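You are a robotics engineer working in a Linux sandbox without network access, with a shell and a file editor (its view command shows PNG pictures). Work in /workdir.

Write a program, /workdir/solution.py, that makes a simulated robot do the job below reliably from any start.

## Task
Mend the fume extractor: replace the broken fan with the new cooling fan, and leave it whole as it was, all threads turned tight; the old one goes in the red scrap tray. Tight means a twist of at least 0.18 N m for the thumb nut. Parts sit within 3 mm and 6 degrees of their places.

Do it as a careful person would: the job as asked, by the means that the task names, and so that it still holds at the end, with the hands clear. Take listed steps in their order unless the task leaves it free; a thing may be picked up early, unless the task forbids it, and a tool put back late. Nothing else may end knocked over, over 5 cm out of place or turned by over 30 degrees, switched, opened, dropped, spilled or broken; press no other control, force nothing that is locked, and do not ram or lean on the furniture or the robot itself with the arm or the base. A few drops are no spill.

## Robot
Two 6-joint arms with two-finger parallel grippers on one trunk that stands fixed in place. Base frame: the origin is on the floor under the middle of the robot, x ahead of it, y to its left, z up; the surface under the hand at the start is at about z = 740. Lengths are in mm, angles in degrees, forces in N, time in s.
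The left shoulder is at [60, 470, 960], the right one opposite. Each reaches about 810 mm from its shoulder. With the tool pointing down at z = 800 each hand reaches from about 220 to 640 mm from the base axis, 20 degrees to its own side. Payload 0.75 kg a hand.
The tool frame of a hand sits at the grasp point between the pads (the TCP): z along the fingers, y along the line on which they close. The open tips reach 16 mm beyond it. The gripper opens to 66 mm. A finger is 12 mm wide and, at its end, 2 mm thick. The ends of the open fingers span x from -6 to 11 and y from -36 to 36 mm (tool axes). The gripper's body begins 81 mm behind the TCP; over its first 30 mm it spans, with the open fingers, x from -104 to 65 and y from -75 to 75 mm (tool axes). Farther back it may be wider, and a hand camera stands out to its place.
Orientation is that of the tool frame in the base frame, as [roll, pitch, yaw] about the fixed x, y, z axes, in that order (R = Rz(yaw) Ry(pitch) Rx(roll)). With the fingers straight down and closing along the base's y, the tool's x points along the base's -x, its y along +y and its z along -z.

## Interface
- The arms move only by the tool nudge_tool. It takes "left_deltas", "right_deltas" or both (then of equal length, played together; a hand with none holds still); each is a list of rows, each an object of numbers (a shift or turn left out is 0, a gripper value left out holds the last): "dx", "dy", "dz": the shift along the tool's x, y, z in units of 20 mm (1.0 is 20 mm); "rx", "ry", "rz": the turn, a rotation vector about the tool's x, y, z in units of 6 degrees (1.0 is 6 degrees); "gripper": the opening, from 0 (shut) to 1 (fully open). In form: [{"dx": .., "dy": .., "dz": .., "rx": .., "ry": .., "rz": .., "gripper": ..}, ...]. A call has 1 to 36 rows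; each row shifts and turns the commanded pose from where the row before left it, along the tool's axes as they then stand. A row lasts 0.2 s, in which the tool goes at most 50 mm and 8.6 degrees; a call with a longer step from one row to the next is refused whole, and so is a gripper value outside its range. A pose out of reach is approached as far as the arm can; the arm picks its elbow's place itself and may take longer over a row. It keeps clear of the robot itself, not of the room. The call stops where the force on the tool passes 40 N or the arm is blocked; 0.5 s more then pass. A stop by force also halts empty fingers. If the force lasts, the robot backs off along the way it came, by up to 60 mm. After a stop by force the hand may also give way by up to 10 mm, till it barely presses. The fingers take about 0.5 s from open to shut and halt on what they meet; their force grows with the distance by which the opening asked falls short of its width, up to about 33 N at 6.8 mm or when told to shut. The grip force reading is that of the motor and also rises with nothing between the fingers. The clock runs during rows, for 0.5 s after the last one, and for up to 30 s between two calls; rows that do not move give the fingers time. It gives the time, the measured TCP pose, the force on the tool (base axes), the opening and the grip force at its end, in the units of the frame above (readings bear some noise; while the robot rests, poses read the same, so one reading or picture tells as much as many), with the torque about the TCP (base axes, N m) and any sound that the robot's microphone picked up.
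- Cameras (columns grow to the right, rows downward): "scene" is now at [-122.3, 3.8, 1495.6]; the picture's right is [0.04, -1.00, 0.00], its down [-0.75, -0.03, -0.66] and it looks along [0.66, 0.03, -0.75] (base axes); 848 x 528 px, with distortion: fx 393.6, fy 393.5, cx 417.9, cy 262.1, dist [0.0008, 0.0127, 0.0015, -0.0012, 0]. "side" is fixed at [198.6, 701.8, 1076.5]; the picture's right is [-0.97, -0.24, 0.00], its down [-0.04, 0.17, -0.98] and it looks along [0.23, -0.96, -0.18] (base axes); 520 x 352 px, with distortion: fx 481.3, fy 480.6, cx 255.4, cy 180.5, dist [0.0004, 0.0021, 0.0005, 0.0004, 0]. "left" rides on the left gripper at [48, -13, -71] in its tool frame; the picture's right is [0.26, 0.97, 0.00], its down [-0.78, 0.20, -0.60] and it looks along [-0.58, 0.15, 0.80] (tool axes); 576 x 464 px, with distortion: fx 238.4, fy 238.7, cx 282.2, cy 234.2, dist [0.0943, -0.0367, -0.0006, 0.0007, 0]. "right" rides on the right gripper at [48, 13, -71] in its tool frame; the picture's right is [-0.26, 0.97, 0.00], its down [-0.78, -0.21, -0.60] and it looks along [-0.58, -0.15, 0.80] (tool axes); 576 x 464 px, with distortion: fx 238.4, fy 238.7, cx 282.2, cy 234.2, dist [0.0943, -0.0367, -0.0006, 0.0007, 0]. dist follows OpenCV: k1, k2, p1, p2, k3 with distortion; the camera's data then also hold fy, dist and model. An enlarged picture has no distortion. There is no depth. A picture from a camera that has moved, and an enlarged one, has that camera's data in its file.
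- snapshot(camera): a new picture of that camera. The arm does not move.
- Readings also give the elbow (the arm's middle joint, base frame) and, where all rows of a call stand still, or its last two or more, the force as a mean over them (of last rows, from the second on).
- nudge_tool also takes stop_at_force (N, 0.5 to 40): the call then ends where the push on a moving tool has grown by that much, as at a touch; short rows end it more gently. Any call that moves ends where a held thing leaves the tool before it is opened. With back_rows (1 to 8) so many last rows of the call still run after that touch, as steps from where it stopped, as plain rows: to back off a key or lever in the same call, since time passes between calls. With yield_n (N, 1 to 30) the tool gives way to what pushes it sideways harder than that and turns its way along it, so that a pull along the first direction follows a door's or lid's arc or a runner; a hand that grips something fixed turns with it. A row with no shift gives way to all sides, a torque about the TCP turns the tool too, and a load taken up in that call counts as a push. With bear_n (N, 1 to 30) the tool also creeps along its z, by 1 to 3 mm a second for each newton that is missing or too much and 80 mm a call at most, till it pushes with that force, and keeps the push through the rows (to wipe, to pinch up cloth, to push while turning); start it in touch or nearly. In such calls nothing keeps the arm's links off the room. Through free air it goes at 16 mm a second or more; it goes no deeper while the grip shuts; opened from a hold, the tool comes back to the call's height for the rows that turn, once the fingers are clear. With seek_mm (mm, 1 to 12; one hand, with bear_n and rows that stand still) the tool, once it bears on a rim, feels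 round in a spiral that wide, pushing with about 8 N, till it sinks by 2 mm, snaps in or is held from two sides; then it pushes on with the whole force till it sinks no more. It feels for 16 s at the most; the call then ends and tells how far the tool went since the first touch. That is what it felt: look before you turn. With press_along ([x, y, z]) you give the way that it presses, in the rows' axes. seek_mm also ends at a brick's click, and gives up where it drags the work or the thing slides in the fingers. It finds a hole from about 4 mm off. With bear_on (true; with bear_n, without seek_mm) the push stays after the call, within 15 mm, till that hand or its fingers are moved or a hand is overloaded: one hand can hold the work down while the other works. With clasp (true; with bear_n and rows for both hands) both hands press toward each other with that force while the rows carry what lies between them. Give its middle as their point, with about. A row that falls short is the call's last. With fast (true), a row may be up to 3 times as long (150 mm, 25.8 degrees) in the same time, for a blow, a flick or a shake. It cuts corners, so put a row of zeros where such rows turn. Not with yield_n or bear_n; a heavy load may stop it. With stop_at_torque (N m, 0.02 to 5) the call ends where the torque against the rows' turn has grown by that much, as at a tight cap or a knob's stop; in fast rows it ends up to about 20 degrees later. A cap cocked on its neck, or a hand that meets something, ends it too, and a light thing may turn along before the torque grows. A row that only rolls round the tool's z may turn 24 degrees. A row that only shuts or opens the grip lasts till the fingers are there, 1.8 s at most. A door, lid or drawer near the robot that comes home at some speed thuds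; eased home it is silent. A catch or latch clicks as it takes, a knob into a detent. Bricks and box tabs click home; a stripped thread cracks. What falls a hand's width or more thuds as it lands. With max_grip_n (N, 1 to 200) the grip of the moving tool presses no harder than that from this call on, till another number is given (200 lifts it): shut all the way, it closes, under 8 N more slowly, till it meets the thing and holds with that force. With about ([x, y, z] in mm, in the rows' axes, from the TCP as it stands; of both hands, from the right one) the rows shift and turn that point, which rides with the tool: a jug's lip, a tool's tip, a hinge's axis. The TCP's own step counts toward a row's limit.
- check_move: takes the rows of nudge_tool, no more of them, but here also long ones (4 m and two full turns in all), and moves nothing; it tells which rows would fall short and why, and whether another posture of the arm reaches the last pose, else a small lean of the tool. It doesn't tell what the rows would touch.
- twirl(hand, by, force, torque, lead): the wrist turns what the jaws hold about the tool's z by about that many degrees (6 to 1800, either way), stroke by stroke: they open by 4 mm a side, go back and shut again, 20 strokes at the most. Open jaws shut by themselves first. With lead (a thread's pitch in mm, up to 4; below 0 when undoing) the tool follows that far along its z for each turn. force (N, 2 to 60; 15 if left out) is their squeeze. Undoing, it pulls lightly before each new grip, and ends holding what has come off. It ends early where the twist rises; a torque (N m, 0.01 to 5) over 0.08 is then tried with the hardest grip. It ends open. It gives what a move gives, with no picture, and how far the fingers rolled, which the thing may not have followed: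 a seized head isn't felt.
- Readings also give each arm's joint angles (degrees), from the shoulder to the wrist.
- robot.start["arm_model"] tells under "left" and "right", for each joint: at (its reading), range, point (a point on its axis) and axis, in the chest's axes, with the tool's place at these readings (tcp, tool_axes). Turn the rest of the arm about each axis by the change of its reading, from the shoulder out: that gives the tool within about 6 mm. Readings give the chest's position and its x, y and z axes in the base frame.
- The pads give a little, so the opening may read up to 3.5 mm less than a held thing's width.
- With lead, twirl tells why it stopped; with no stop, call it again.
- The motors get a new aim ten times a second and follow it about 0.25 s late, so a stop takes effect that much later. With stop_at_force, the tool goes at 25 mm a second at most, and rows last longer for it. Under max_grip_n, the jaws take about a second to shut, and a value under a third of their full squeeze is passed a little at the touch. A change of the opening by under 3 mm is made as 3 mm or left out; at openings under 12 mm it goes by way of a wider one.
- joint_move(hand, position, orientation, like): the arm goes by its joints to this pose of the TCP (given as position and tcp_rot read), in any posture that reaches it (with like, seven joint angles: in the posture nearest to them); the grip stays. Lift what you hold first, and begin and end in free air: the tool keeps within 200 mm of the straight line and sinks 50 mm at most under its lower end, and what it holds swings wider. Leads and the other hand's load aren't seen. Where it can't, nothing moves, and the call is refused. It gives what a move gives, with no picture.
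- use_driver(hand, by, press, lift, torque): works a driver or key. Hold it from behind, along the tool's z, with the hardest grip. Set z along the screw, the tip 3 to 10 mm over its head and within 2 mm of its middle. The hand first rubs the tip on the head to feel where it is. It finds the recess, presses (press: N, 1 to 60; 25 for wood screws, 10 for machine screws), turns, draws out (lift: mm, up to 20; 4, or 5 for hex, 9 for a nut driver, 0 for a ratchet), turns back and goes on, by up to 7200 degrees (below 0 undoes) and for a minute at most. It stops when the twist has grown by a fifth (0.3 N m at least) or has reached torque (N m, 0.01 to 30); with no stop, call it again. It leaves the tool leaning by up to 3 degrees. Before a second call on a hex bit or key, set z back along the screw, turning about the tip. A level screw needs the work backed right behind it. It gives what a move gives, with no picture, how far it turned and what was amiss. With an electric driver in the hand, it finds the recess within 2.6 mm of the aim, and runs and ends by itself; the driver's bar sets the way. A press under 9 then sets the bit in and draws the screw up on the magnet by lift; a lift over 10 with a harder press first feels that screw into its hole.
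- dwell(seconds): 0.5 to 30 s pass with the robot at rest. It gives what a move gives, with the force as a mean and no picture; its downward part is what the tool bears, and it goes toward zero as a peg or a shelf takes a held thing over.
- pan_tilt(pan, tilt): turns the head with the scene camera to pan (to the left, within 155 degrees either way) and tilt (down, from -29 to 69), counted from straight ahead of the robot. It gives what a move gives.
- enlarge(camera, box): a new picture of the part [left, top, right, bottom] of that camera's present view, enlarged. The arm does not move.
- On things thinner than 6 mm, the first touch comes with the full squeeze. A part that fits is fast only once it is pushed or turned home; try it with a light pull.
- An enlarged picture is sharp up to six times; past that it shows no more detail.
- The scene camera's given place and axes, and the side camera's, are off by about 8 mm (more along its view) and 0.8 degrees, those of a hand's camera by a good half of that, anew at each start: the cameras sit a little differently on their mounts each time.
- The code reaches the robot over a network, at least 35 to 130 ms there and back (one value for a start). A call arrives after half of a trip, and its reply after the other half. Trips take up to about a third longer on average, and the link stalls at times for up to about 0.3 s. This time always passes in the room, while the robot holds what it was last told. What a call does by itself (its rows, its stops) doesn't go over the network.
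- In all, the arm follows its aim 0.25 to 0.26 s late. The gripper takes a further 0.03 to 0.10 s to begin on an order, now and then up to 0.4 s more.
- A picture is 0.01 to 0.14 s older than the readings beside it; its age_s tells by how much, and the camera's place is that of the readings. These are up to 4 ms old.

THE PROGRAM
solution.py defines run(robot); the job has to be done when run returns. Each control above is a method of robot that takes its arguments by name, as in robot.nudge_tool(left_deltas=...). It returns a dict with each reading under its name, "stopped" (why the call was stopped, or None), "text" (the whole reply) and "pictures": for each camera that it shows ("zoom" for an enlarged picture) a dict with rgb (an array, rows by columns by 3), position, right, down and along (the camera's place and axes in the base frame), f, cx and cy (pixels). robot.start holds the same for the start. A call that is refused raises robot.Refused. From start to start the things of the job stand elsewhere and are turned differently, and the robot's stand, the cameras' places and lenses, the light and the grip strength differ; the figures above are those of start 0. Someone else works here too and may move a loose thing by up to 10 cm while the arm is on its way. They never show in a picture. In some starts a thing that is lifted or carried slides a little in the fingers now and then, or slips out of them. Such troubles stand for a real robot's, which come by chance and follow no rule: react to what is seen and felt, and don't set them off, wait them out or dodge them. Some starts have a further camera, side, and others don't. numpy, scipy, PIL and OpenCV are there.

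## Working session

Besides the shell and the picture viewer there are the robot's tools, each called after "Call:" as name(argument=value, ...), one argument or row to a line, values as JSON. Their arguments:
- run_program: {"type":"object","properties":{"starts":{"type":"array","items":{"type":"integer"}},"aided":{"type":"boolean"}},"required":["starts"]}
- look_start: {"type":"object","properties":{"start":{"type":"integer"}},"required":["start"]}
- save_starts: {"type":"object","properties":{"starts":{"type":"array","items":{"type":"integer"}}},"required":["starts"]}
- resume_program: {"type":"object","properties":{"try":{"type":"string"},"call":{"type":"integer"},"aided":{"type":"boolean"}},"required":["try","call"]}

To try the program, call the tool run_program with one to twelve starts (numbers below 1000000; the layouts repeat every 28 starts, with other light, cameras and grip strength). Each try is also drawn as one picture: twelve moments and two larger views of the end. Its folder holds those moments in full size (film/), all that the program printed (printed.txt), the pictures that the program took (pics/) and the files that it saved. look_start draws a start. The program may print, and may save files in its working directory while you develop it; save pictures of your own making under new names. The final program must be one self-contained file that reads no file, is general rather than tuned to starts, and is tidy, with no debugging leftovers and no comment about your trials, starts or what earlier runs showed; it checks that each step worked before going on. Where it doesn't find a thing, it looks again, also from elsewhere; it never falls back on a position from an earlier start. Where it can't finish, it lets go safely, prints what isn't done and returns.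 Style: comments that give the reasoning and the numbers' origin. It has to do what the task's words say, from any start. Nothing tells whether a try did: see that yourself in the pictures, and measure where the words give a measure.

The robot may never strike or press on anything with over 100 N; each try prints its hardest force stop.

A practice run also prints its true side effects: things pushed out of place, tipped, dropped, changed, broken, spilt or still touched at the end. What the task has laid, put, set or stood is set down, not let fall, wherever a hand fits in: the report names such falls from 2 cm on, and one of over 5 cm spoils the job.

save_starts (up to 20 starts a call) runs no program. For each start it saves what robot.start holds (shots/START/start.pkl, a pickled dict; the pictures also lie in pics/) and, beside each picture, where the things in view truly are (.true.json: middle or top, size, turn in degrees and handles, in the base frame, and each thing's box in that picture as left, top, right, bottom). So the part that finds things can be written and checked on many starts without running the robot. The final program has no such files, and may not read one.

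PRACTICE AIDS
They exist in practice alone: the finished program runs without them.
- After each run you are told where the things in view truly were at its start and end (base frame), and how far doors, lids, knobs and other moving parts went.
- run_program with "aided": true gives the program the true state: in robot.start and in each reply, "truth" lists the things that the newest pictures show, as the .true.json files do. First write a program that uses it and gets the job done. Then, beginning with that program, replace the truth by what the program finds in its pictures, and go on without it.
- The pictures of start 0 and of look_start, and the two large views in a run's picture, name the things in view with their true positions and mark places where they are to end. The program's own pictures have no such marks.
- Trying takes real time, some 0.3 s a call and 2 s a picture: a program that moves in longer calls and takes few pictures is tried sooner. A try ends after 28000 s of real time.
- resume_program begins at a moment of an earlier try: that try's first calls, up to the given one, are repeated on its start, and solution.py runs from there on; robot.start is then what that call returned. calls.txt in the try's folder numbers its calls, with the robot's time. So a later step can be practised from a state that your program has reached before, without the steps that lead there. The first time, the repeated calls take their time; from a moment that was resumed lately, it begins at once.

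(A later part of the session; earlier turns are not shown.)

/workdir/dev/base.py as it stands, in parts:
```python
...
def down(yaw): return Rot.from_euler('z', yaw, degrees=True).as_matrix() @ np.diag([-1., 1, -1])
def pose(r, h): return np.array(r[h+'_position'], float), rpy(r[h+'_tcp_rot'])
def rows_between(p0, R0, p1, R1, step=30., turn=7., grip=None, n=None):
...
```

```bash
cd /workdir; d=$(ls -d runs/* | tail -1); ls $d; cat $d/printed.txt
```

```text
001_fing10.pkl
002_fing6.pkl
003_fing3.pkl
004_fing0.pkl
005_fingz.pkl
006_a.pkl
007_n-37.pkl
008_n-80.pkl
009_n0.pkl
010_n53.pkl
011_n100.pkl
012_c53.pkl
013_c-37.pkl
014_d.pkl
015_s.pkl
016_f.pkl
017_fz.pkl
018_fing10.pkl
019_fing6.pkl
020_fing3.pkl
021_fing0.pkl
calls.txt
film
film.png
pics
printed.txt
solution.py
  goto 0 [  -1.    48.3 -126.3] [-0.6 -0.7  0.1]
  goto 1 [ 0.1  3.1 -0.5] [ 0.1 -0.   0.1]
  goto 2 [ 0.7 -0.1  2.4] [-0.2 -0.2  0. ]
  goto 3 [ 1.3 -1.2  2.1] [-0.4 -0.4  0. ]
g 9.4 [330.4, 170.7, 898.8] [-179.9, 0.0, 179.9] F [3.17, -4.35, -1.08] T [0.13, 0.06, -0.03] gap 66.0 0.1 None []
g 10.9 [331.1, 170.4, 898.8] [-179.8, 0.2, 179.9] F [4.01, -4.23, -1.15] T [0.08, 0.16, -0.01] gap 40.0 0.1 None []
g 12.4 [331.0, 170.3, 899.0] [-179.7, 0.2, 179.8] F [3.1, -3.85, -1.3] T [0.09, -0.03, -0.02] gap 20.0 0.1 None []
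g 13.8 [330.5, 171.1, 899.3] [-179.9, 0.0, 179.8] F [1.04, -1.29, -2.01] T [-0.15, -0.03, 0.02] gap 0.0 25.2 None []
  goto 0 [43.8 24.9 -1.6] [ 0.5  0.7 -0.3]
  goto 1 [30.6 15.6 -2.6] [ 0.6  0.9 -0.5]
  goto 2 [24.  10.3 -0.5] [ 0.3  0.6 -0.2]
  goto 3 [23.   8.9  0.1] [ 0.2  0.5 -0.1]
  goto 0 [ 20.8   7.4 -65. ] [  0.35   0.42 -37.1 ]
  goto 1 [ 0.4 -0.2  7.4] [-0.22 -0.46 -0.  ]
  goto 2 [ 0.1 -0.5  3.8] [-0.24 -0.32 -0.  ]
  goto 3 [-0.4  0.2  1.3] [-0.04 -0.22 -0.  ]
 25.7 [440.4, 26.4, 883.9] [180.0, -0.3, 143.0] F [1.82, -2.01, -1.6] T [-0.14, -0.07, 0.03] gap 66.0 0.0 None []
  goto 0 [-0.4 -0.4  1.1] [ -0.26  -0.16 -43.  ]
  goto 1 [-0.7 -1.5  0.2] [-0.21  0.06 -0.2 ]
  goto 2 [-0.7 -0.3 -1.9] [-0.03  0.2   0.  ]
  goto 3 [ 0.1  0.5 -2. ] [0.05 0.31 0.1 ]
 31.8 [439.3, 24.7, 882.6] [180.0, 0.2, 99.8] F [7.93, -9.38, 0.18] T [0.13, 0.05, 0.03] gap 66.0 0.0 None []
  goto 0 [0.7 1.3 2.4] [ 0.14  0.17 80.2 ]
  goto 1 [ 1.6  1.8 -6.4] [ 0.4 -0.1  0.4]
  goto 2 [ 1.5 -0.8  7.6] [-0.4 -0.2  0.3]
  goto 3 [-1.6 -0.9 -6.6] [ 0.2  0.3 -0.4]
 38.9 [441.8, 26.3, 884.3] [-179.7, 0.3, -179.6] F [5.08, -5.45, 0.92] T [0.17, 0.0, -0.01] gap 66.0 0.0 None []
  goto 0 [-1.8 -0.3  0.7] [ 0.14  0.42 52.6 ]
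  goto 1 [-0.6 -0.4 -4.6] [ 0.22 -0.04  0.2 ]
  goto 2 [ 0.  -0.5  3. ] [ 0.1 -0.2 -0.3]
  goto 3 [-0.3  0.4 -6. ] [ 0.28  0.04 -0.2 ]
 45.1 [440.2, 25.7, 884.5] [-179.9, 0.1, -127.1] F [2.61, -3.18, 1.69] T [0.08, 0.12, 0.04] gap 66.0 0.1 None []
  goto 0 [-0.2  0.3  0.5] [-0.08  0.12 47.1 ]
  goto 1 [-0.6  0.6  0.1] [-0.21  0.06  0.4 ]
  goto 2 [ 0.3 -0.4  4. ] [-0.48 -0.19 -0.  ]
  goto 3 [ 2.1 -1.  11.7] [-0.67 -0.83 -0.  ]
 51.2 [439.6, 25.7, 884.8] [-180.0, -0.1, -80.0] F [4.83, -5.84, -1.87] T [0.04, 0.04, 0.02] gap 66.0 0.0 None []
  goto 0 [39.4 51.3 45.2] [  0.1   -0.02 -47.  ]
  goto 1 [-0.1 -1.1  2.8] [-0.18 -0.24 -0.6 ]
  goto 2 [-0.6  0.3 -4.7] [0.48 0.14 0.3 ]
  goto 3 [-0.8  0.4 -4.1] [0.48 0.14 0.3 ]
 57.3 [479.3, 77.4, 928.2] [180.0, 0.0, -126.7] F [8.61, -7.89, 1.38] T [0.06, 0.14, 0.01] gap 66.0 0.0 None []
  goto 0 [-0.3 -0.4  1.8] [ -0.   -0.  -90.3]
  goto 1 [ 0.5 -0.9  4.5] [-0.58  0.06 -0.2 ]
  goto 2 [1.8 0.4 0.4] [-0.04 -0.22  0.3 ]
  goto 3 [ 0.5  1.5 -5.6] [0.46 0.28 0.3 ]
 64.6 [479.8, 76.5, 936.0] [-180.0, 0.6, 142.9] F [1.28, -1.4, -0.14] T [-0.08, -0.1, 0.01] gap 66.0 0.1 None []
  goto 0 [ -0.8   0.5 -51. ] [0.36 0.48 0.1 ]
  goto 1 [ 0.2 -0.4  6.5] [-0.58 -0.44 -0.1 ]
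  goto 2 [ 0.3 -0.3  4. ] [-0.4 -0.2 -0.1]
  goto 3 [0.2 0.1 0. ] [ 0.2  0.1 -0.1]
 68.4 [478.8, 76.9, 885.0] [-179.9, 0.2, 143.1] F [9.91, -9.56, -0.55] T [0.08, 0.02, -0.02] gap 66.0 0.0 None []
  goto 0 [  17.2  311.5 -128.4] [ -0.41  -0.05 -14.8 ]
  goto 1 [ 0.1  5.3 -1.1] [ 0.39  0.31 -0.3 ]
  goto 0 [ -1.8   0.  -89.1] [0.17 0.26 0.2 ]
  goto 1 [-2.6 -4.2 -4.1] [-0.14  0.24 -0.1 ]
  goto 2 [2.3 0.8 3.8] [ 0.24 -0.27 -0.  ]
  goto 3 [2.4 1.3 3.6] [ 0.28 -0.49 -0.1 ]
  goto 0 [  35.1 -161.1   93.5] [ 0.36 -0.35 15.2 ]
  goto 1 [-2.9 -2.3  0. ] [-0.6  0.3 -0.1]
  goto 2 [1.3 0.6 0.2] [-0.2 -0.3  0. ]
  goto 3 [1.2 1.8 0.2] [ 0.1 -0.2  0.1]
g 85.8 [379.9, -249.8, 901.8] [179.9, 0.0, 179.9] F [-1.92, -1.65, -1.9] T [0.11, -0.12, -0.02] gap 66.0 0.0 None []
g 87.3 [380.3, -250.0, 902.0] [-179.8, 0.2, 179.9] F [-0.72, -0.63, -1.5] T [0.03, 0.05, -0.01] gap 40.0 0.0 None []
g 88.8 [380.5, -249.7, 902.1] [180.0, 0.4, 179.9] F [1.47, 0.84, -0.69] T [-0.1, 0.1, 0.02] gap 20.0 0.2 None []
g 90.2 [380.2, -249.1, 902.2] [179.9, 0.3, 179.9] F [0.45, 0.23, -1.05] T [0.04, -0.12, 0.0] gap 0.0 25.7 None []
dx 0.5 91.1 [380.3, -249.0, 902.3] [179.9, 0.3, 179.9] F [-0.2, -0.6, -0.6] T [0.02, -0.12, 0.02] gap 0.0 25.4 None []
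dx 0.5 91.9 [380.3, -249.0, 902.3] [179.9, 0.3, 179.9] F [2.5, 1.8, -0.5] T [-0.07, 0.03, 0.01] gap 0.0 25.6 None []
dx 0.5 92.7 [380.0, -248.7, 902.3] [179.9, 0.3, 180.0] F [3.5, 2.0, -1.2] T [-0.04, 0.04, 0.04] gap 0.0 25.9 None []
dx 0.5 93.5 [379.8, -248.6, 902.3] [179.9, 0.3, 180.0] F [3.3, 1.3, 0.3] T [-0.05, 0.08, 0.05] gap 0.0 25.8 None []
dx 0.5 94.3 [379.6, -248.2, 902.2] [179.9, 0.3, 180.0] F [2.4, 2.1, -0.8] T [-0.07, 0.05, 0.02] gap 0.0 26.0 None []
dx 0.5 95.1 [379.4, -248.3, 902.1] [179.9, 0.2, 180.0] F [4.9, 2.9, 0.6] T [-0.11, 0.05, 0.01] gap 0.0 25.1 None []
dx -0.5 95.9 [379.3, -248.3, 902.1] [179.9, 0.2, 180.0] F [4.0, 2.6, -0.5] T [-0.06, -0.02, 0.01] gap 0.0 25.8 None []
dx -0.5 96.7 [379.2, -248.3, 902.1] [179.9, 0.2, 180.0] F [3.6, 1.5, -0.5] T [-0.01, -0.04, 0.01] gap 0.0 26.5 None []
dx -0.5 97.5 [379.1, -248.3, 902.1] [179.9, 0.2, 180.0] F [2.8, 1.0, -1.3] T [-0.03, -0.01, 0.0] gap 0.0 25.7 None []
dx -0.5 98.3 [379.1, -248.4, 902.2] [179.9, 0.2, 180.0] F [0.8, 0.6, -1.6] T [0.0, -0.12, 0.01] gap 0.0 25.9 None []
dx -0.5 99.0 [379.2, -248.3, 902.3] [179.9, 0.2, 180.0] F [0.0, 0.9, -0.7] T [0.02, -0.09, -0.04] gap 0.0 26.4 None []
dx -0.5 99.8 [379.2, -248.3, 902.3] [179.8, 0.2, 180.0] F [-0.7, -0.6, -1.2] T [0.07, -0.13, 0.03] gap 0.0 26.0 None []
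dx -0.5 100.6 [379.3, -248.3, 902.5] [179.8, 0.3, 180.0] F [-1.7, 0.0, -1.6] T [0.07, -0.13, 0.0] gap 0.0 25.1 None []
dx -0.5 101.4 [379.5, -248.2, 902.9] [179.8, 0.3, 180.0] F [-3.1, -1.8, -1.2] T [0.09, -0.16, 0.04] gap 0.0 25.7 None []
dy 0.5 102.2 [379.7, -248.1, 903.1] [179.8, 0.3, 180.0] F [-2.9, -1.8, -0.3] T [0.01, -0.08, -0.01] gap 0.0 26.0 None []
dy 0.5 103.0 [379.8, -248.1, 903.2] [179.8, 0.3, 180.0] F [-2.4, -1.6, -1.5] T [0.04, -0.08, -0.01] gap 0.0 26.0 None []
dy 0.5 103.8 [380.3, -247.6, 903.8] [179.7, 0.4, 180.0] F [-3.0, -2.5, -0.3] T [0.05, -0.11, 0.04] gap 0.0 25.8 None []
dy 0.5 104.6 [380.5, -247.6, 903.9] [179.7, 0.4, 180.0] F [-2.5, -3.8, -0.7] T [0.13, -0.05, -0.02] gap 0.0 26.2 None []
dy 0.5 105.4 [380.6, -247.5, 904.1] [179.8, 0.4, 180.0] F [-2.7, -3.4, -1.6] T [0.16, -0.14, 0.0] gap 0.0 25.9 None []
dy 0.5 106.2 [381.0, -246.7, 905.0] [179.7, 0.5, 180.0] F [-3.8, -3.3, -0.5] T [0.14, -0.12, -0.02] gap 0.0 25.7 None []
dy -0.5 107.0 [381.1, -246.6, 905.1] [179.7, 0.5, 180.0] F [-3.7, -1.9, -0.9] T [0.15, -0.12, -0.01] gap 0.0 26.5 None []
dy -0.5 107.8 [381.2, -246.5, 905.1] [179.7, 0.5, 180.0] F [-2.2, -1.6, -0.6] T [0.07, -0.03, 0.0] gap 0.0 25.7 None []
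dy -0.5 108.5 [381.2, -246.5, 905.1] [179.7, 0.5, 180.0] F [1.5, 0.8, 0.9] T [0.0, 0.06, -0.04] gap 0.0 25.7 None []
dy -0.5 109.3 [381.1, -246.6, 905.1] [179.7, 0.5, 180.0] F [-1.0, -0.8, 0.0] T [0.07, -0.02, 0.01] gap 0.0 26.0 None []
dy -0.5 110.1 [381.2, -246.6, 905.1] [179.7, 0.5, 180.0] F [-1.2, -0.4, -0.3] T [0.03, -0.02, 0.01] gap 0.0 26.0 None []
dy -0.5 110.9 [381.2, -246.6, 905.1] [179.7, 0.5, -179.9] F [-0.4, 0.2, 0.5] T [0.05, 0.04, -0.02] gap 0.0 25.4 None []
dy -0.5 111.7 [381.2, -246.7, 905.0] [179.7, 0.5, -179.9] F [0.5, 1.4, 0.5] T [0.0, 0.05, -0.05] gap 0.0 26.0 None []
dy -0.5 112.5 [380.8, -247.3, 904.7] [179.8, 0.4, -179.9] F [2.8, 2.9, 1.6] T [-0.05, 0.13, 0.01] gap 0.0 25.8 None []
```

```bash
cd /workdir; cat > dev/mont.py <<'EOF'
import sys,pickle,cv2,numpy as np,os
def load(f):
    if f.endswith('.pkl'): return pickle.load(open(f,'rb'))['pic']['rgb'][:,:,::-1].copy()
    return cv2.imread(f)
def mont(ims,cols=3,w=576,names=None,out='/workdir/pics/a.png'):
    o=[]
    for i,im in enumerate(ims):
        s=w/im.shape[1]; im=cv2.resize(im,None,fx=s,fy=s,interpolation=cv2.INTER_AREA if s<1 else cv2.INTER_CUBIC)
        if names: cv2.putText(im,names[i],(4,16),0,0.55,(0,255,255),1)
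        o.append(im)
    h=max(i.shape[0] for i in o)
    o=[np.pad(i,((0,h-i.shape[0]),(0,max(0,w-i.shape[1])),(0,0)))[:,:w] for i in o]
    while len(o)%cols: o.append(o[0]*0)
    cv2.imwrite(out,np.vstack([np.hstack(o[r:r+cols]) for r in range(0,len(o),cols)]))
if __name__=='__main__':
    cols=int(sys.argv[1]); w=int(sys.argv[2]); fs=sys.argv[3:]
    mont([load(f) for f in fs],cols,w,[os.path.basename(f) for f in fs])
EOF
d=runs/005_start0; python3 dev/mont.py 3 576 $d/001* $d/004* $d/005* $d/007* $d/010* $d/013* $d/012* $d/016* $d/015*
```

```text
(no output)
```

View /workdir/pics/a.png

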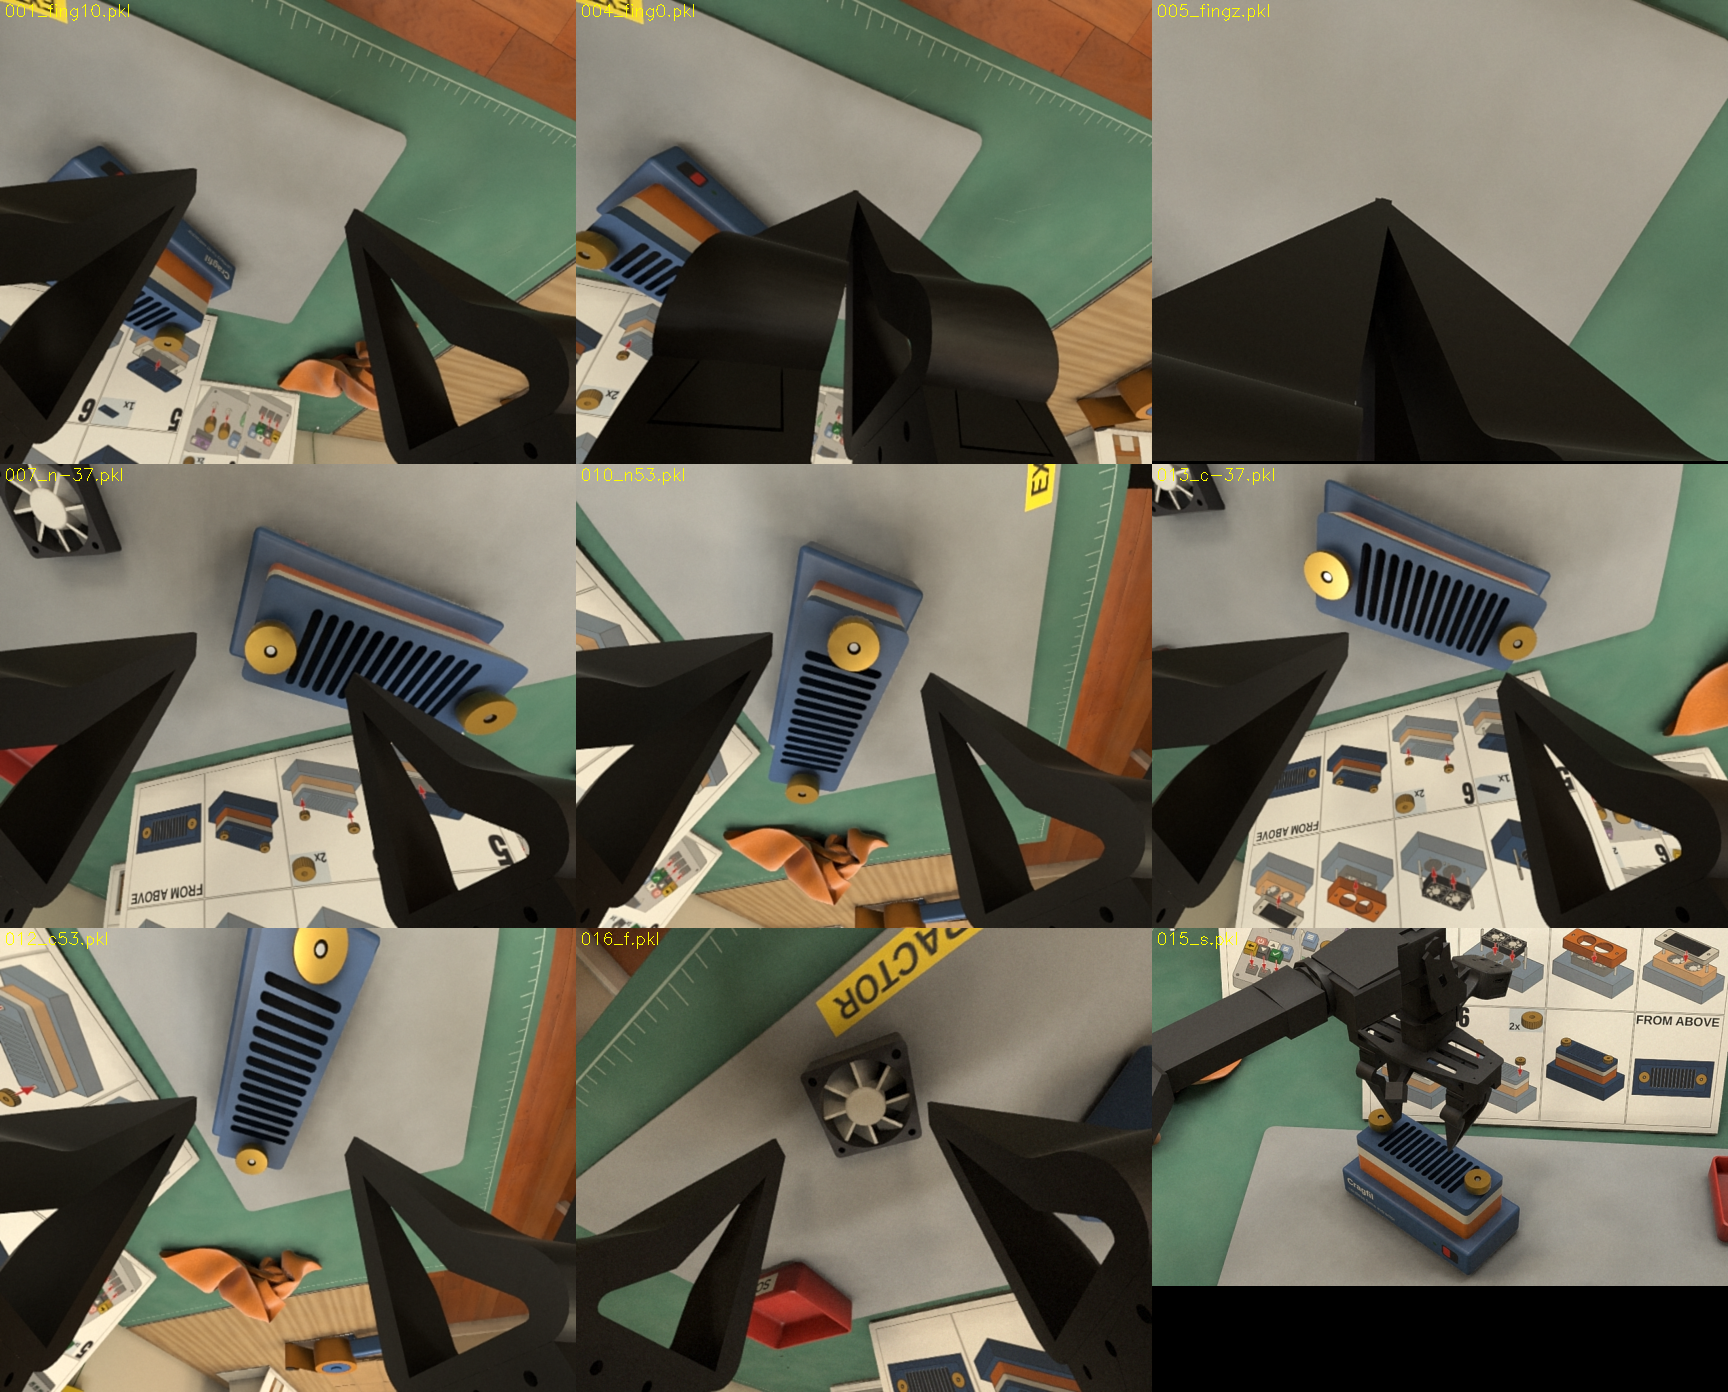

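```bash
cd /workdir; cat > dev/p1_geom.py <<'EOF'
import cv2
import numpy as np
from scipy.spatial.transform import Rotation

# ----------------------------------------------------------------------------------------------
# Frames. A pose is a 4 x 4 matrix; lengths are in mm, angles in degrees unless a name says "rad".
# ----------------------------------------------------------------------------------------------


def frame(rot=None, pos=(0, 0, 0)):
    T = np.eye(4)
    if rot is not None:
        T[:3, :3] = rot
    T[:3, 3] = pos
    return T


def shift(x=0.0, y=0.0, z=0.0):
    return frame(pos=(x, y, z))


def turn(axes, angles):
    return frame(Rotation.from_euler(axes, angles, degrees=True).as_matrix())


def upright(pos, yaw):
    return shift(*pos) @ turn("z", yaw)


def inv(T):
    return frame(T[:3, :3].T, -T[:3, :3].T @ T[:3, 3])


def apply(T, points):
    return np.asarray(points, float) @ T[:3, :3].T + T[:3, 3]


def twist(T):
    """A small pose as six numbers: its shift, then its rotation vector in radians."""
    return np.r_[T[:3, 3], Rotation.from_matrix(T[:3, :3]).as_rotvec()]


def untwist(v):
    return frame(Rotation.from_rotvec(v[3:]).as_matrix(), v[:3])


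def yaw_of(T):
    return float(np.degrees(np.arctan2(T[1, 0], T[0, 0])))


def tilt_of(T):
    """Angle between the pose's z axis and the vertical, whichever way it points."""
    return float(np.degrees(np.arccos(min(1.0, abs(T[2, 2])))))


def angle_of(T):
    return float(np.degrees(np.linalg.norm(twist(T)[3:])))


def wrap(angle, period=360.0):
    return (angle + period / 2) % period - period / 2


def norm(v):
    return float(np.linalg.norm(v))


def unit(v):
    v = np.asarray(v, float)
    return v / np.maximum(np.linalg.norm(v, axis=-1, keepdims=True), 1e-9)
EOF
cat > dev/p2_vision.py <<'EOF'


# ----------------------------------------------------------------------------------------------
# Pictures and the fitting of shapes to their edges
# ----------------------------------------------------------------------------------------------

# Each edge of a shape says how its inner side differs from its outer one, as weights on the
# logarithms of red, green and blue. Such differences don't depend on brightness or colour cast.
DARK = (-1 / 3, -1 / 3, -1 / 3)
LIGHT = (1 / 3, 1 / 3, 1 / 3)
BLUE = (-1.0, 0.0, 1.0)
WARM = (1.0, 0.0, -1.0)
YELLOW = (0.4, 0.6, -1.0)
RED = (1.0, -1.0, 0.0)
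UP = np.array([0.0, 0.0, 1.0])


class View:
    """One picture with its lens and the best guess of its camera's pose."""

    def __init__(self, picture):
        self.rgb = np.asarray(picture["rgb"])
        self.f = np.array([picture["f"], picture.get("fy", picture["f"])], float)
        self.c = np.array([picture["cx"], picture["cy"]], float)
        self.dist = np.array(picture["dist"] if picture.get("dist") is not None else [0] * 5, float)
        axes = np.stack([picture["right"], picture["down"], picture["along"]], 1)
        self.pose = frame(Rotation.from_matrix(axes).as_matrix(), picture["position"])
        self.smooth = cv2.GaussianBlur(self.rgb.astype(np.float32), (0, 0), 0.8)
        self.size = np.array(self.rgb.shape[1::-1], float)
        self.hiders = []  # (shape, pose in the camera's frame) of what may stand in the way

    def lens(self, points):
        """Pixels of points that are given in the camera's frame."""
        z = np.maximum(points[..., 2], 1.0)
        x, y = np.clip(points[..., 0] / z, -2, 2), np.clip(points[..., 1] / z, -2, 2)
        k1, k2, p1, p2, k3 = self.dist
        r2 = np.minimum(x * x + y * y, 2.6)  # the polynomial folds back outside the picture
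        s = 1 + r2 * (k1 + r2 * (k2 + r2 * k3))
        u = x * s + 2 * p1 * x * y + p2 * (r2 + 2 * x * x)
        v = y * s + p1 * (r2 + 2 * y * y) + 2 * p2 * x * y
        return np.stack([u, v], -1) * self.f + self.c

    def project(self, points):
        return self.lens(apply(inv(self.pose), points))

    def rays(self, pixels):
        """Directions in the camera's frame."""
        K = np.array([[self.f[0], 0, self.c[0]], [0, self.f[1], self.c[1]], [0, 0, 1]])
        xy = cv2.undistortPoints(np.asarray(pixels, float).reshape(-1, 1, 2), K, self.dist)[:, 0]
        return np.c_[xy, np.ones(len(xy))]

    def on_level(self, pixels, z):
        rays = self.rays(pixels) @ self.pose[:3, :3].T
        return self.pose[:3, 3] + rays * ((z - self.pose[2, 3]) / np.minimum(rays[:, 2], -1e-3))[:, None]

    def inside(self, pixels, margin=0.0):
        return np.all((pixels >= margin) & (pixels <= self.size - 1 - margin), axis=-1)

    def colours(self, pixels):
        pixels = np.asarray(pixels, np.float32)
        grid = pixels.reshape(-1, pixels.shape[-2], 2)
        out = cv2.remap(self.smooth, grid, None, cv2.INTER_LINEAR, borderMode=cv2.BORDER_REPLICATE)
        return out.reshape(pixels.shape[:-1] + (3,))


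def outline(half_x, half_y, radius, step, centre=(0, 0)):
    """Points and outward normals round a rectangle with rounded corners (or round a circle)."""
    points, normals = [], []
    for k, (sx, sy) in enumerate(((1, 1), (-1, 1), (-1, -1), (1, -1))):
        corner = np.array([sx * (half_x - radius), sy * (half_y - radius)])
        count = max(2, int(round(radius * np.pi / 2 / step)))
        for a in (k + (np.arange(count) + 0.5) / count) * np.pi / 2:
            normals.append([np.cos(a), np.sin(a)])
            points.append(corner + radius * np.array(normals[-1]))
        side = np.array([np.cos((k + 1) * np.pi / 2), np.sin((k + 1) * np.pi / 2)])
        length = 2 * ((half_y if k % 2 else half_x) - radius)
        count = int(round(length / step))
        for s in (np.arange(count) + 0.5) / max(count, 1) * length:
            normals.append(side)
            points.append(corner + radius * side + s * np.array([-side[1], side[0]]))
    return np.array(points) + centre, np.array(normals)


class Shape:
    """The edges by which a thing is known in a picture, and the convex blocks that it fills."""

    def __init__(self):
        # A row: point, direction, a step to the inner side, the normal of the face on that side,
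        # the contrast, and how many mm the true edge may lie off the drawn one.
        self.edges = np.zeros((0, 16))
        self.posts = []
        self.blocks = []

    def add(self, points, along, inward, face, contrast, slack):
        columns = [np.broadcast_to(c, (len(points), 3)) for c in (points, along, inward, face, contrast)]
        self.edges = np.vstack([self.edges, np.hstack(columns + [np.full((len(points), 1), slack)])])

    def ring(self, half_x, half_y, radius, z, contrast, side="top", centre=(0, 0), step=4.0, slack=0.1):
        """A level outline. Its inner side is the flat "top", or the wall "above" or "below" it."""
        xy, out = outline(half_x, half_y, radius, step, centre)
        out = np.c_[out, np.zeros(len(out))]
        inward, face = {"top": (-out, UP), "above": (UP, out), "below": (-UP, out)}[side]
        self.add(np.c_[xy, np.full(len(xy), z)], np.cross(UP, out), inward, face, contrast, slack)

    def circle(self, radius, z, contrast, side="top", centre=(0, 0), step=3.0, slack=0.1):
        self.ring(radius, radius, radius, z, contrast, side, centre, step, slack)

    def post(self, centre, radius, z0, z1, contrast, step=3.0, slack=0.1):
        """An upright round thing, whose two side lines depend on where it is seen from."""
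        self.posts.append((np.array(centre, float), radius, np.arange(z0 + 1, z1, step), contrast, slack))

    def block(self, half_x, half_y, radius, z0, z1, centre=(0, 0)):
        a = np.arange(16) * np.pi / 8
        out = np.c_[np.cos(a), np.sin(a)]
        reach = np.abs(out) @ [half_x - radius, half_y - radius] + radius + out @ np.array(centre, float)
        self.blocks.append(np.vstack([np.c_[out, np.zeros(16), reach], [0, 0, 1, z1], [0, 0, -1, -z0]]))

    def hull(self, points):
        planes = ConvexHull(points).equations
        self.blocks.append(planes * [1, 1, 1, -1])

    def joined(self, other, pose=np.eye(4)):
        """This shape with another one that stands upright in it."""
        both = Shape()
        edges = other.edges.copy()
        edges[:, :3] = apply(pose, edges[:, :3])
        for k in (3, 6, 9):
            edges[:, k:k + 3] = edges[:, k:k + 3] @ pose[:3, :3].T
        both.edges = np.vstack([self.edges, edges])
        both.posts = self.posts + [(apply(pose, [*c, 0])[:2], r, z + pose[2, 3], k, s) for c, r, z, k, s in other.posts]
        both.blocks = self.blocks + [b @ inv(pose * [1, 1, 1, -1] * [[1], [1], [1], [-1]]) for b in other.blocks]
        return both

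    def edges_from(self, eye):
        rows = [self.edges]
        for centre, radius, heights, contrast, slack in self.posts:
            to_eye = eye[:2] - centre
            if norm(to_eye) > radius * 1.5:
                for sign in (-1, 1):
                    a = np.arctan2(to_eye[1], to_eye[0]) + sign * np.arccos(radius / norm(to_eye))
                    out = np.array([np.cos(a), np.sin(a), 0])
                    row = np.r_[centre + radius * out[:2], 0, UP, -out, unit(np.r_[to_eye, 0]), contrast, slack]
                    rows.append(row + np.outer(heights, np.eye(16)[2]))
        rows = np.vstack(rows)
        # a face that is seen at under 7 degrees is too narrow to give a clean edge
        return rows[np.sum(unit(eye - rows[:, :3]) * rows[:, 9:12], 1) > 0.12]

    def hides(self, eye, points, grown):
        """Which points can't be seen from the eye, with the blocks grown by so many mm."""
        hidden = np.zeros(len(points), bool)
        for planes in self.blocks:
            room = planes[:, 3] + grown - points @ planes[:, :3].T
            rate = (eye - points) @ planes[:, :3].T
            t = room / np.where(np.abs(rate) < 1e-9, 1e-9, rate)
            enter = np.max(np.where(rate < -1e-9, t, 0), 1)
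            leave = np.min(np.where(rate < -1e-9, 1, t), 1)
            hidden |= enter < np.minimum(leave, 1)
        return hidden


def visible_edges(view, shape, seen, margin=3.0):
    """The shape's edges that the view shows when the shape stands at `seen` in the camera's frame.

    Gives their points in the camera's frame, their pixels, their normals in the picture (pointing
    to the inner side), contrasts and slacks."""
    eye = inv(seen)[:3, 3]
    rows = shape.edges_from(eye)
    rows = rows[~shape.hides(eye, rows[:, :3], -0.35)]
    points = apply(seen, rows[:, :3])
    pixels = view.lens(points)
    keep = (points[:, 2] > 15) & view.inside(pixels, margin)
    for other, place in view.hiders:
        keep &= ~other.hides(inv(place)[:3, 3], apply(inv(place), points), 0.0)
    rows, points, pixels = rows[keep], points[keep], pixels[keep]
    along = unit(view.lens(points + 0.1 * rows[:, 3:6] @ seen[:3, :3].T) - pixels)
    inward = view.lens(points + 0.1 * rows[:, 6:9] @ seen[:3, :3].T) - pixels
    normals = np.c_[-along[:, 1], along[:, 0]]
    normals *= np.where(np.sum(normals * inward, 1) < 0, -1, 1)[:, None]
    return points, pixels, normals, rows[:, 12:15], rows[:, 15]


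def edge_candidates(view, pixels, normals, contrasts, reach):
    """Up to three edges of the right kind within `reach` pixels along each normal.

    Gives their offsets in pixels and their strengths (0 where there is none)."""
    span = int(np.ceil(reach)) + 4
    steps = np.arange(-span, span + 1.0)
    along = np.c_[-normals[:, 1], normals[:, 0]]
    line = pixels[:, None] + steps[:, None] * normals[:, None]
    colour = sum(view.colours(line + k * along[:, None]) for k in (-1.2, 0, 1.2)) / 3
    tone = np.einsum("nsc,nc->ns", np.log(colour + 12), contrasts)  # 12 keeps the grain in black down
    rise = np.zeros_like(tone)
    rise[:, 2:-2] = tone[:, 4:] - tone[:, :-4]
    # The place comes from the plain colour gradient, since the logarithm would pull it to the dark side.
    slope = np.zeros_like(tone)
    slope[:, 1:-1] = np.linalg.norm(colour[:, 2:] - colour[:, :-2], axis=2)
    peak = np.zeros(tone.shape, bool)
    peak[:, 1:-1] = (slope[:, 1:-1] >= slope[:, :-2]) & (slope[:, 1:-1] > slope[:, 2:])
    strength = np.where(peak & (rise > 0.09) & (np.abs(steps) <= span - 4) & view.inside(line, 1), rise, 0)
    best = np.clip(np.argsort(-strength, 1)[:, :3], 1, 2 * span - 1)
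    before, at, after = (np.take_along_axis(slope, best + k, 1) for k in (-1, 0, 1))
    fraction = np.clip(0.5 * (before - after) / np.minimum(before - 2 * at + after, -1e-6), -0.5, 0.5)
    strength = np.take_along_axis(strength, best, 1)
    return steps[best] + fraction, np.where(strength > 0.3 * strength[:, :1], strength, 0)


class Fit:
    """What a fit found: the pose, the share of visible edges that matched, and its firmness."""

    def __init__(self, pose, share=0.0, count=0, information=np.zeros((6, 6))):
        self.pose, self.share, self.count, self.information = pose, share, count, information


def fit_shape(views, shape, guess, spread, reaches=(6, 3, 1.5, 0.8), prior=None):
    """Move the shape from `guess` (base frame) till its edges lie on those in the views.

    spread: how far (three mm, three degrees, in the shape's axes) the pose may lie from `prior`.
    reaches: how many mm around each edge is searched, round by round."""
    pose, prior = guess, guess if prior is None else prior
    stiffness = np.diag(1 / np.r_[spread[:3], np.radians(spread[3:])] ** 2)
    for reach in reaches:
        parts = []
        for view in views:
            seen = inv(view.pose) @ pose
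            points, pixels, normals, contrasts, slack = visible_edges(view, shape, seen)
            if len(points) < 4:
                continue
            scale = view.f[0] / np.median(points[:, 2])
            window = max(reach * scale, 2.5)
            offsets, strengths = edge_candidates(view, pixels, normals, contrasts, window)
            local = apply(inv(seen), points)
            moves = [np.broadcast_to(e, local.shape) for e in np.eye(3)] + [np.cross(e, local) / 50 for e in np.eye(3)]
            slopes = [np.sum((view.lens(points + 0.05 * m @ seen[:3, :3].T) - pixels) * normals, 1) / 0.05 for m in moves]
            noise = np.hypot(0.35, slack * scale)
            parts.append((np.stack(slopes, 1) * [1, 1, 1, 50, 50, 50], offsets, strengths, noise, np.full(len(noise), window)))
        if not parts:
            return Fit(pose)
        slopes, offsets, strengths, noise, window = (np.concatenate(c) for c in zip(*parts))
        step, away = np.zeros(6), twist(inv(prior) @ pose)
        for width in (1.0, 0.7, 0.5, 0.35, 0.25):
            # Each sample pulls toward its nearest candidate, the less the farther off that is.
            limit = np.maximum(window * width * 1.3, 3.5 * noise)
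            misses = np.where(strengths > 0, offsets - (slopes @ step)[:, None], 1e6)
            miss = np.take_along_axis(misses, np.argmin(np.abs(misses), 1)[:, None], 1)[:, 0]
            weights = np.maximum(1 - (miss / limit) ** 2, 0) ** 2 / np.maximum(noise, limit / 5) ** 2
            weights *= 0.25  # neighbouring samples share their errors
            information = slopes.T @ (weights[:, None] * slopes)
            step += np.linalg.solve(information + stiffness, slopes.T @ (weights * miss) - stiffness @ (away + step))
        pose = pose @ untwist(step)
    matched = np.abs(miss) < 3 * noise
    return Fit(pose, float(matched.mean()), int(matched.sum()), information)


def slide_shape(view, shape, guess, reach):
    """Slide the shape's picture by up to `reach` mm to where most edges fit; gives pose and score."""
    seen = inv(view.pose) @ guess
    points, pixels, normals, contrasts, _ = visible_edges(view, shape, seen)
    if len(points) < 8:
        return guess, 0.0
    pick = np.linspace(0, len(points) - 1, min(len(points), 160)).astype(int)
    pixels, normals, contrasts = pixels[pick], normals[pick], contrasts[pick]
    middle = points.mean(0)
    scale = view.f[0] / middle[2]
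    gap = max(2.0, reach * scale / 14)
    steps = np.arange(-14, 15) * min(gap, reach * scale / 14)
    slides = np.stack(np.meshgrid(steps, steps), -1).reshape(-1, 2)
    at = pixels[:, None] + slides
    rise = np.log((view.colours(at + gap * normals[:, None]) + 12) / (view.colours(at - gap * normals[:, None]) + 12))
    scores = np.clip(np.einsum("nsc,nc->ns", rise, contrasts), -0.3, 0.5).mean(0) / 0.5
    best = np.argmax(scores)
    before, after = unit(view.rays(view.lens(middle) + np.array([[0, 0], slides[best]])))
    return view.pose @ untwist(np.r_[0, 0, 0, np.cross(before, after)]) @ seen, float(scores[best])
EOF
cat > dev/lib.py <<'EOF'
import glob,pickle,sys,json
from scipy.spatial import ConvexHull
for f in sorted(glob.glob('/workdir/dev/p[0-9]_*.py')): exec(compile(open(f).read(),f,'exec'))
np.set_printoptions(precision=2, suppress=True, linewidth=200)
sys.path.insert(0,'/workdir/dev')
from mont import mont
def ld(f): return pickle.load(open(glob.glob(f)[0],'rb'))
def draw(view, items, zoom=1, crop=True):
    im=cv2.resize(view.rgb[:,:,::-1],None,fx=zoom,fy=zoom,interpolation=cv2.INTER_CUBIC).copy()
    allp=[]
    for shape,pose in items:
        pts,pix,nrm,con,sl=visible_edges(view,shape,inv(view.pose)@pose)
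        if len(pts)==0: continue
        off,st=edge_candidates(view,pix,nrm,con,3)
        ok=np.any((st>0)&(np.abs(off)<3*np.hypot(.35,sl*view.f[0]/np.median(pts[:,2]))[:,None]),1)
        for p,o in zip(pix,ok):
            q=((p+.5)*zoom-.5)
            cv2.circle(im,tuple(np.round(q*16).astype(int)),20,(0,255,0) if o else (255,0,255),-1,cv2.LINE_AA,4)
        allp.append(pix*zoom)
    if crop and allp:
        p=np.vstack(allp); a=np.maximum(p.min(0)-30,0).astype(int); b=(p.max(0)+30).astype(int)
        im=im[a[1]:b[1],a[0]:b[0]]
    return im
def rectify(view, pose, z, hx, hy, s=6):
    x,y=np.meshgrid(np.arange(-hx*s,hx*s+1)/s,-np.arange(-hy*s,hy*s+1)/s)
    P=apply(pose,np.stack([x,y,np.full(x.shape,z)],-1))
    im=cv2.remap(view.rgb,view.project(P).astype(np.float32),None,cv2.INTER_CUBIC)[:,:,::-1].copy()
    for k in range(-(hx//10)*10,hx+1,10):
        cv2.line(im,((k+hx)*s,0),((k+hx)*s,8),(0,255,255),1); cv2.putText(im,str(k),((k+hx)*s-8,20),0,.35,(0,255,255),1)
    for k in range(-(hy//10)*10,hy+1,10):
        cv2.line(im,(0,(hy-k)*s),(8,(hy-k)*s),(0,255,255),1); cv2.putText(im,str(k),(10,(hy-k)*s+4),0,.35,(0,255,255),1)
    return im
def tcp(r,h): return shift(*r[h+'_position'])@turn('xyz',r[h+'_tcp_rot'])
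def tw(T): v=twist(T); v[3:]=np.degrees(v[3:]); return v
EOF
cat > dev/t1.py <<'EOF'
exec(open('/workdir/dev/lib.py').read())
S=Shape()
S.ring(76,29,6,77,BLUE,'above'); S.ring(76,29,6,64,WARM,'below'); S.ring(76,29,6,40,WARM,'above'); S.ring(76,29,6,87,BLUE,'top',slack=.3)
S.block(76,29,6,40,87)
S.ring(90,42,5,40,BLUE,'top',slack=.6); S.ring(90,42,5,3,BLUE,'above',slack=.8); S.block(90,42,5,3,40)
for x in(-65,65):
    S.circle(13,101,YELLOW,centre=(x,0)); S.block(13,13,13,90,101,(x,0)); S.circle(2.9,101,DARK,centre=(x,0),step=1.5)
X=upright((479.4,77.4,748),-127.3)
ims=[];R=[]
for n in ('007','010','013','012'):
    d=ld(f'runs/005_start0/{n}*pkl'); v=View(d['pic'])
    g,sc=slide_shape(v,S,X,20)
    F=fit_shape([v],S,g,[10,10,10,6,6,6],reaches=(6,4,3,2,1.5,.8,.8))
    print(n,sc,F.share,F.count,tw(inv(X)@F.pose))
    ims.append(draw(v,[(S,F.pose)],2)); R.append(rectify(v,F.pose,87,85,35,5))
mont(ims,4,430)
cv2.imwrite('pics/b.png',np.vstack([R[2],R[1]]))
EOF
python3 dev/t1.py
```

```text
007 0.31307565390443404 0.8403908794788274 258 [ 3.73  8.18 -1.2   0.05  0.88 -3.68]
010 0.38756696615009184 0.7909407665505227 227 [-2.25  7.98 -1.39  0.22  0.78 -3.79]
013 0.24163354254582675 0.7982062780269058 178 [ 2.62  4.11 -1.32  0.95  0.4  -3.74]
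012 0.31772086725242843 0.7974683544303798 189 [-4.03  4.42 -2.96  0.57  1.34 -3.77]
```

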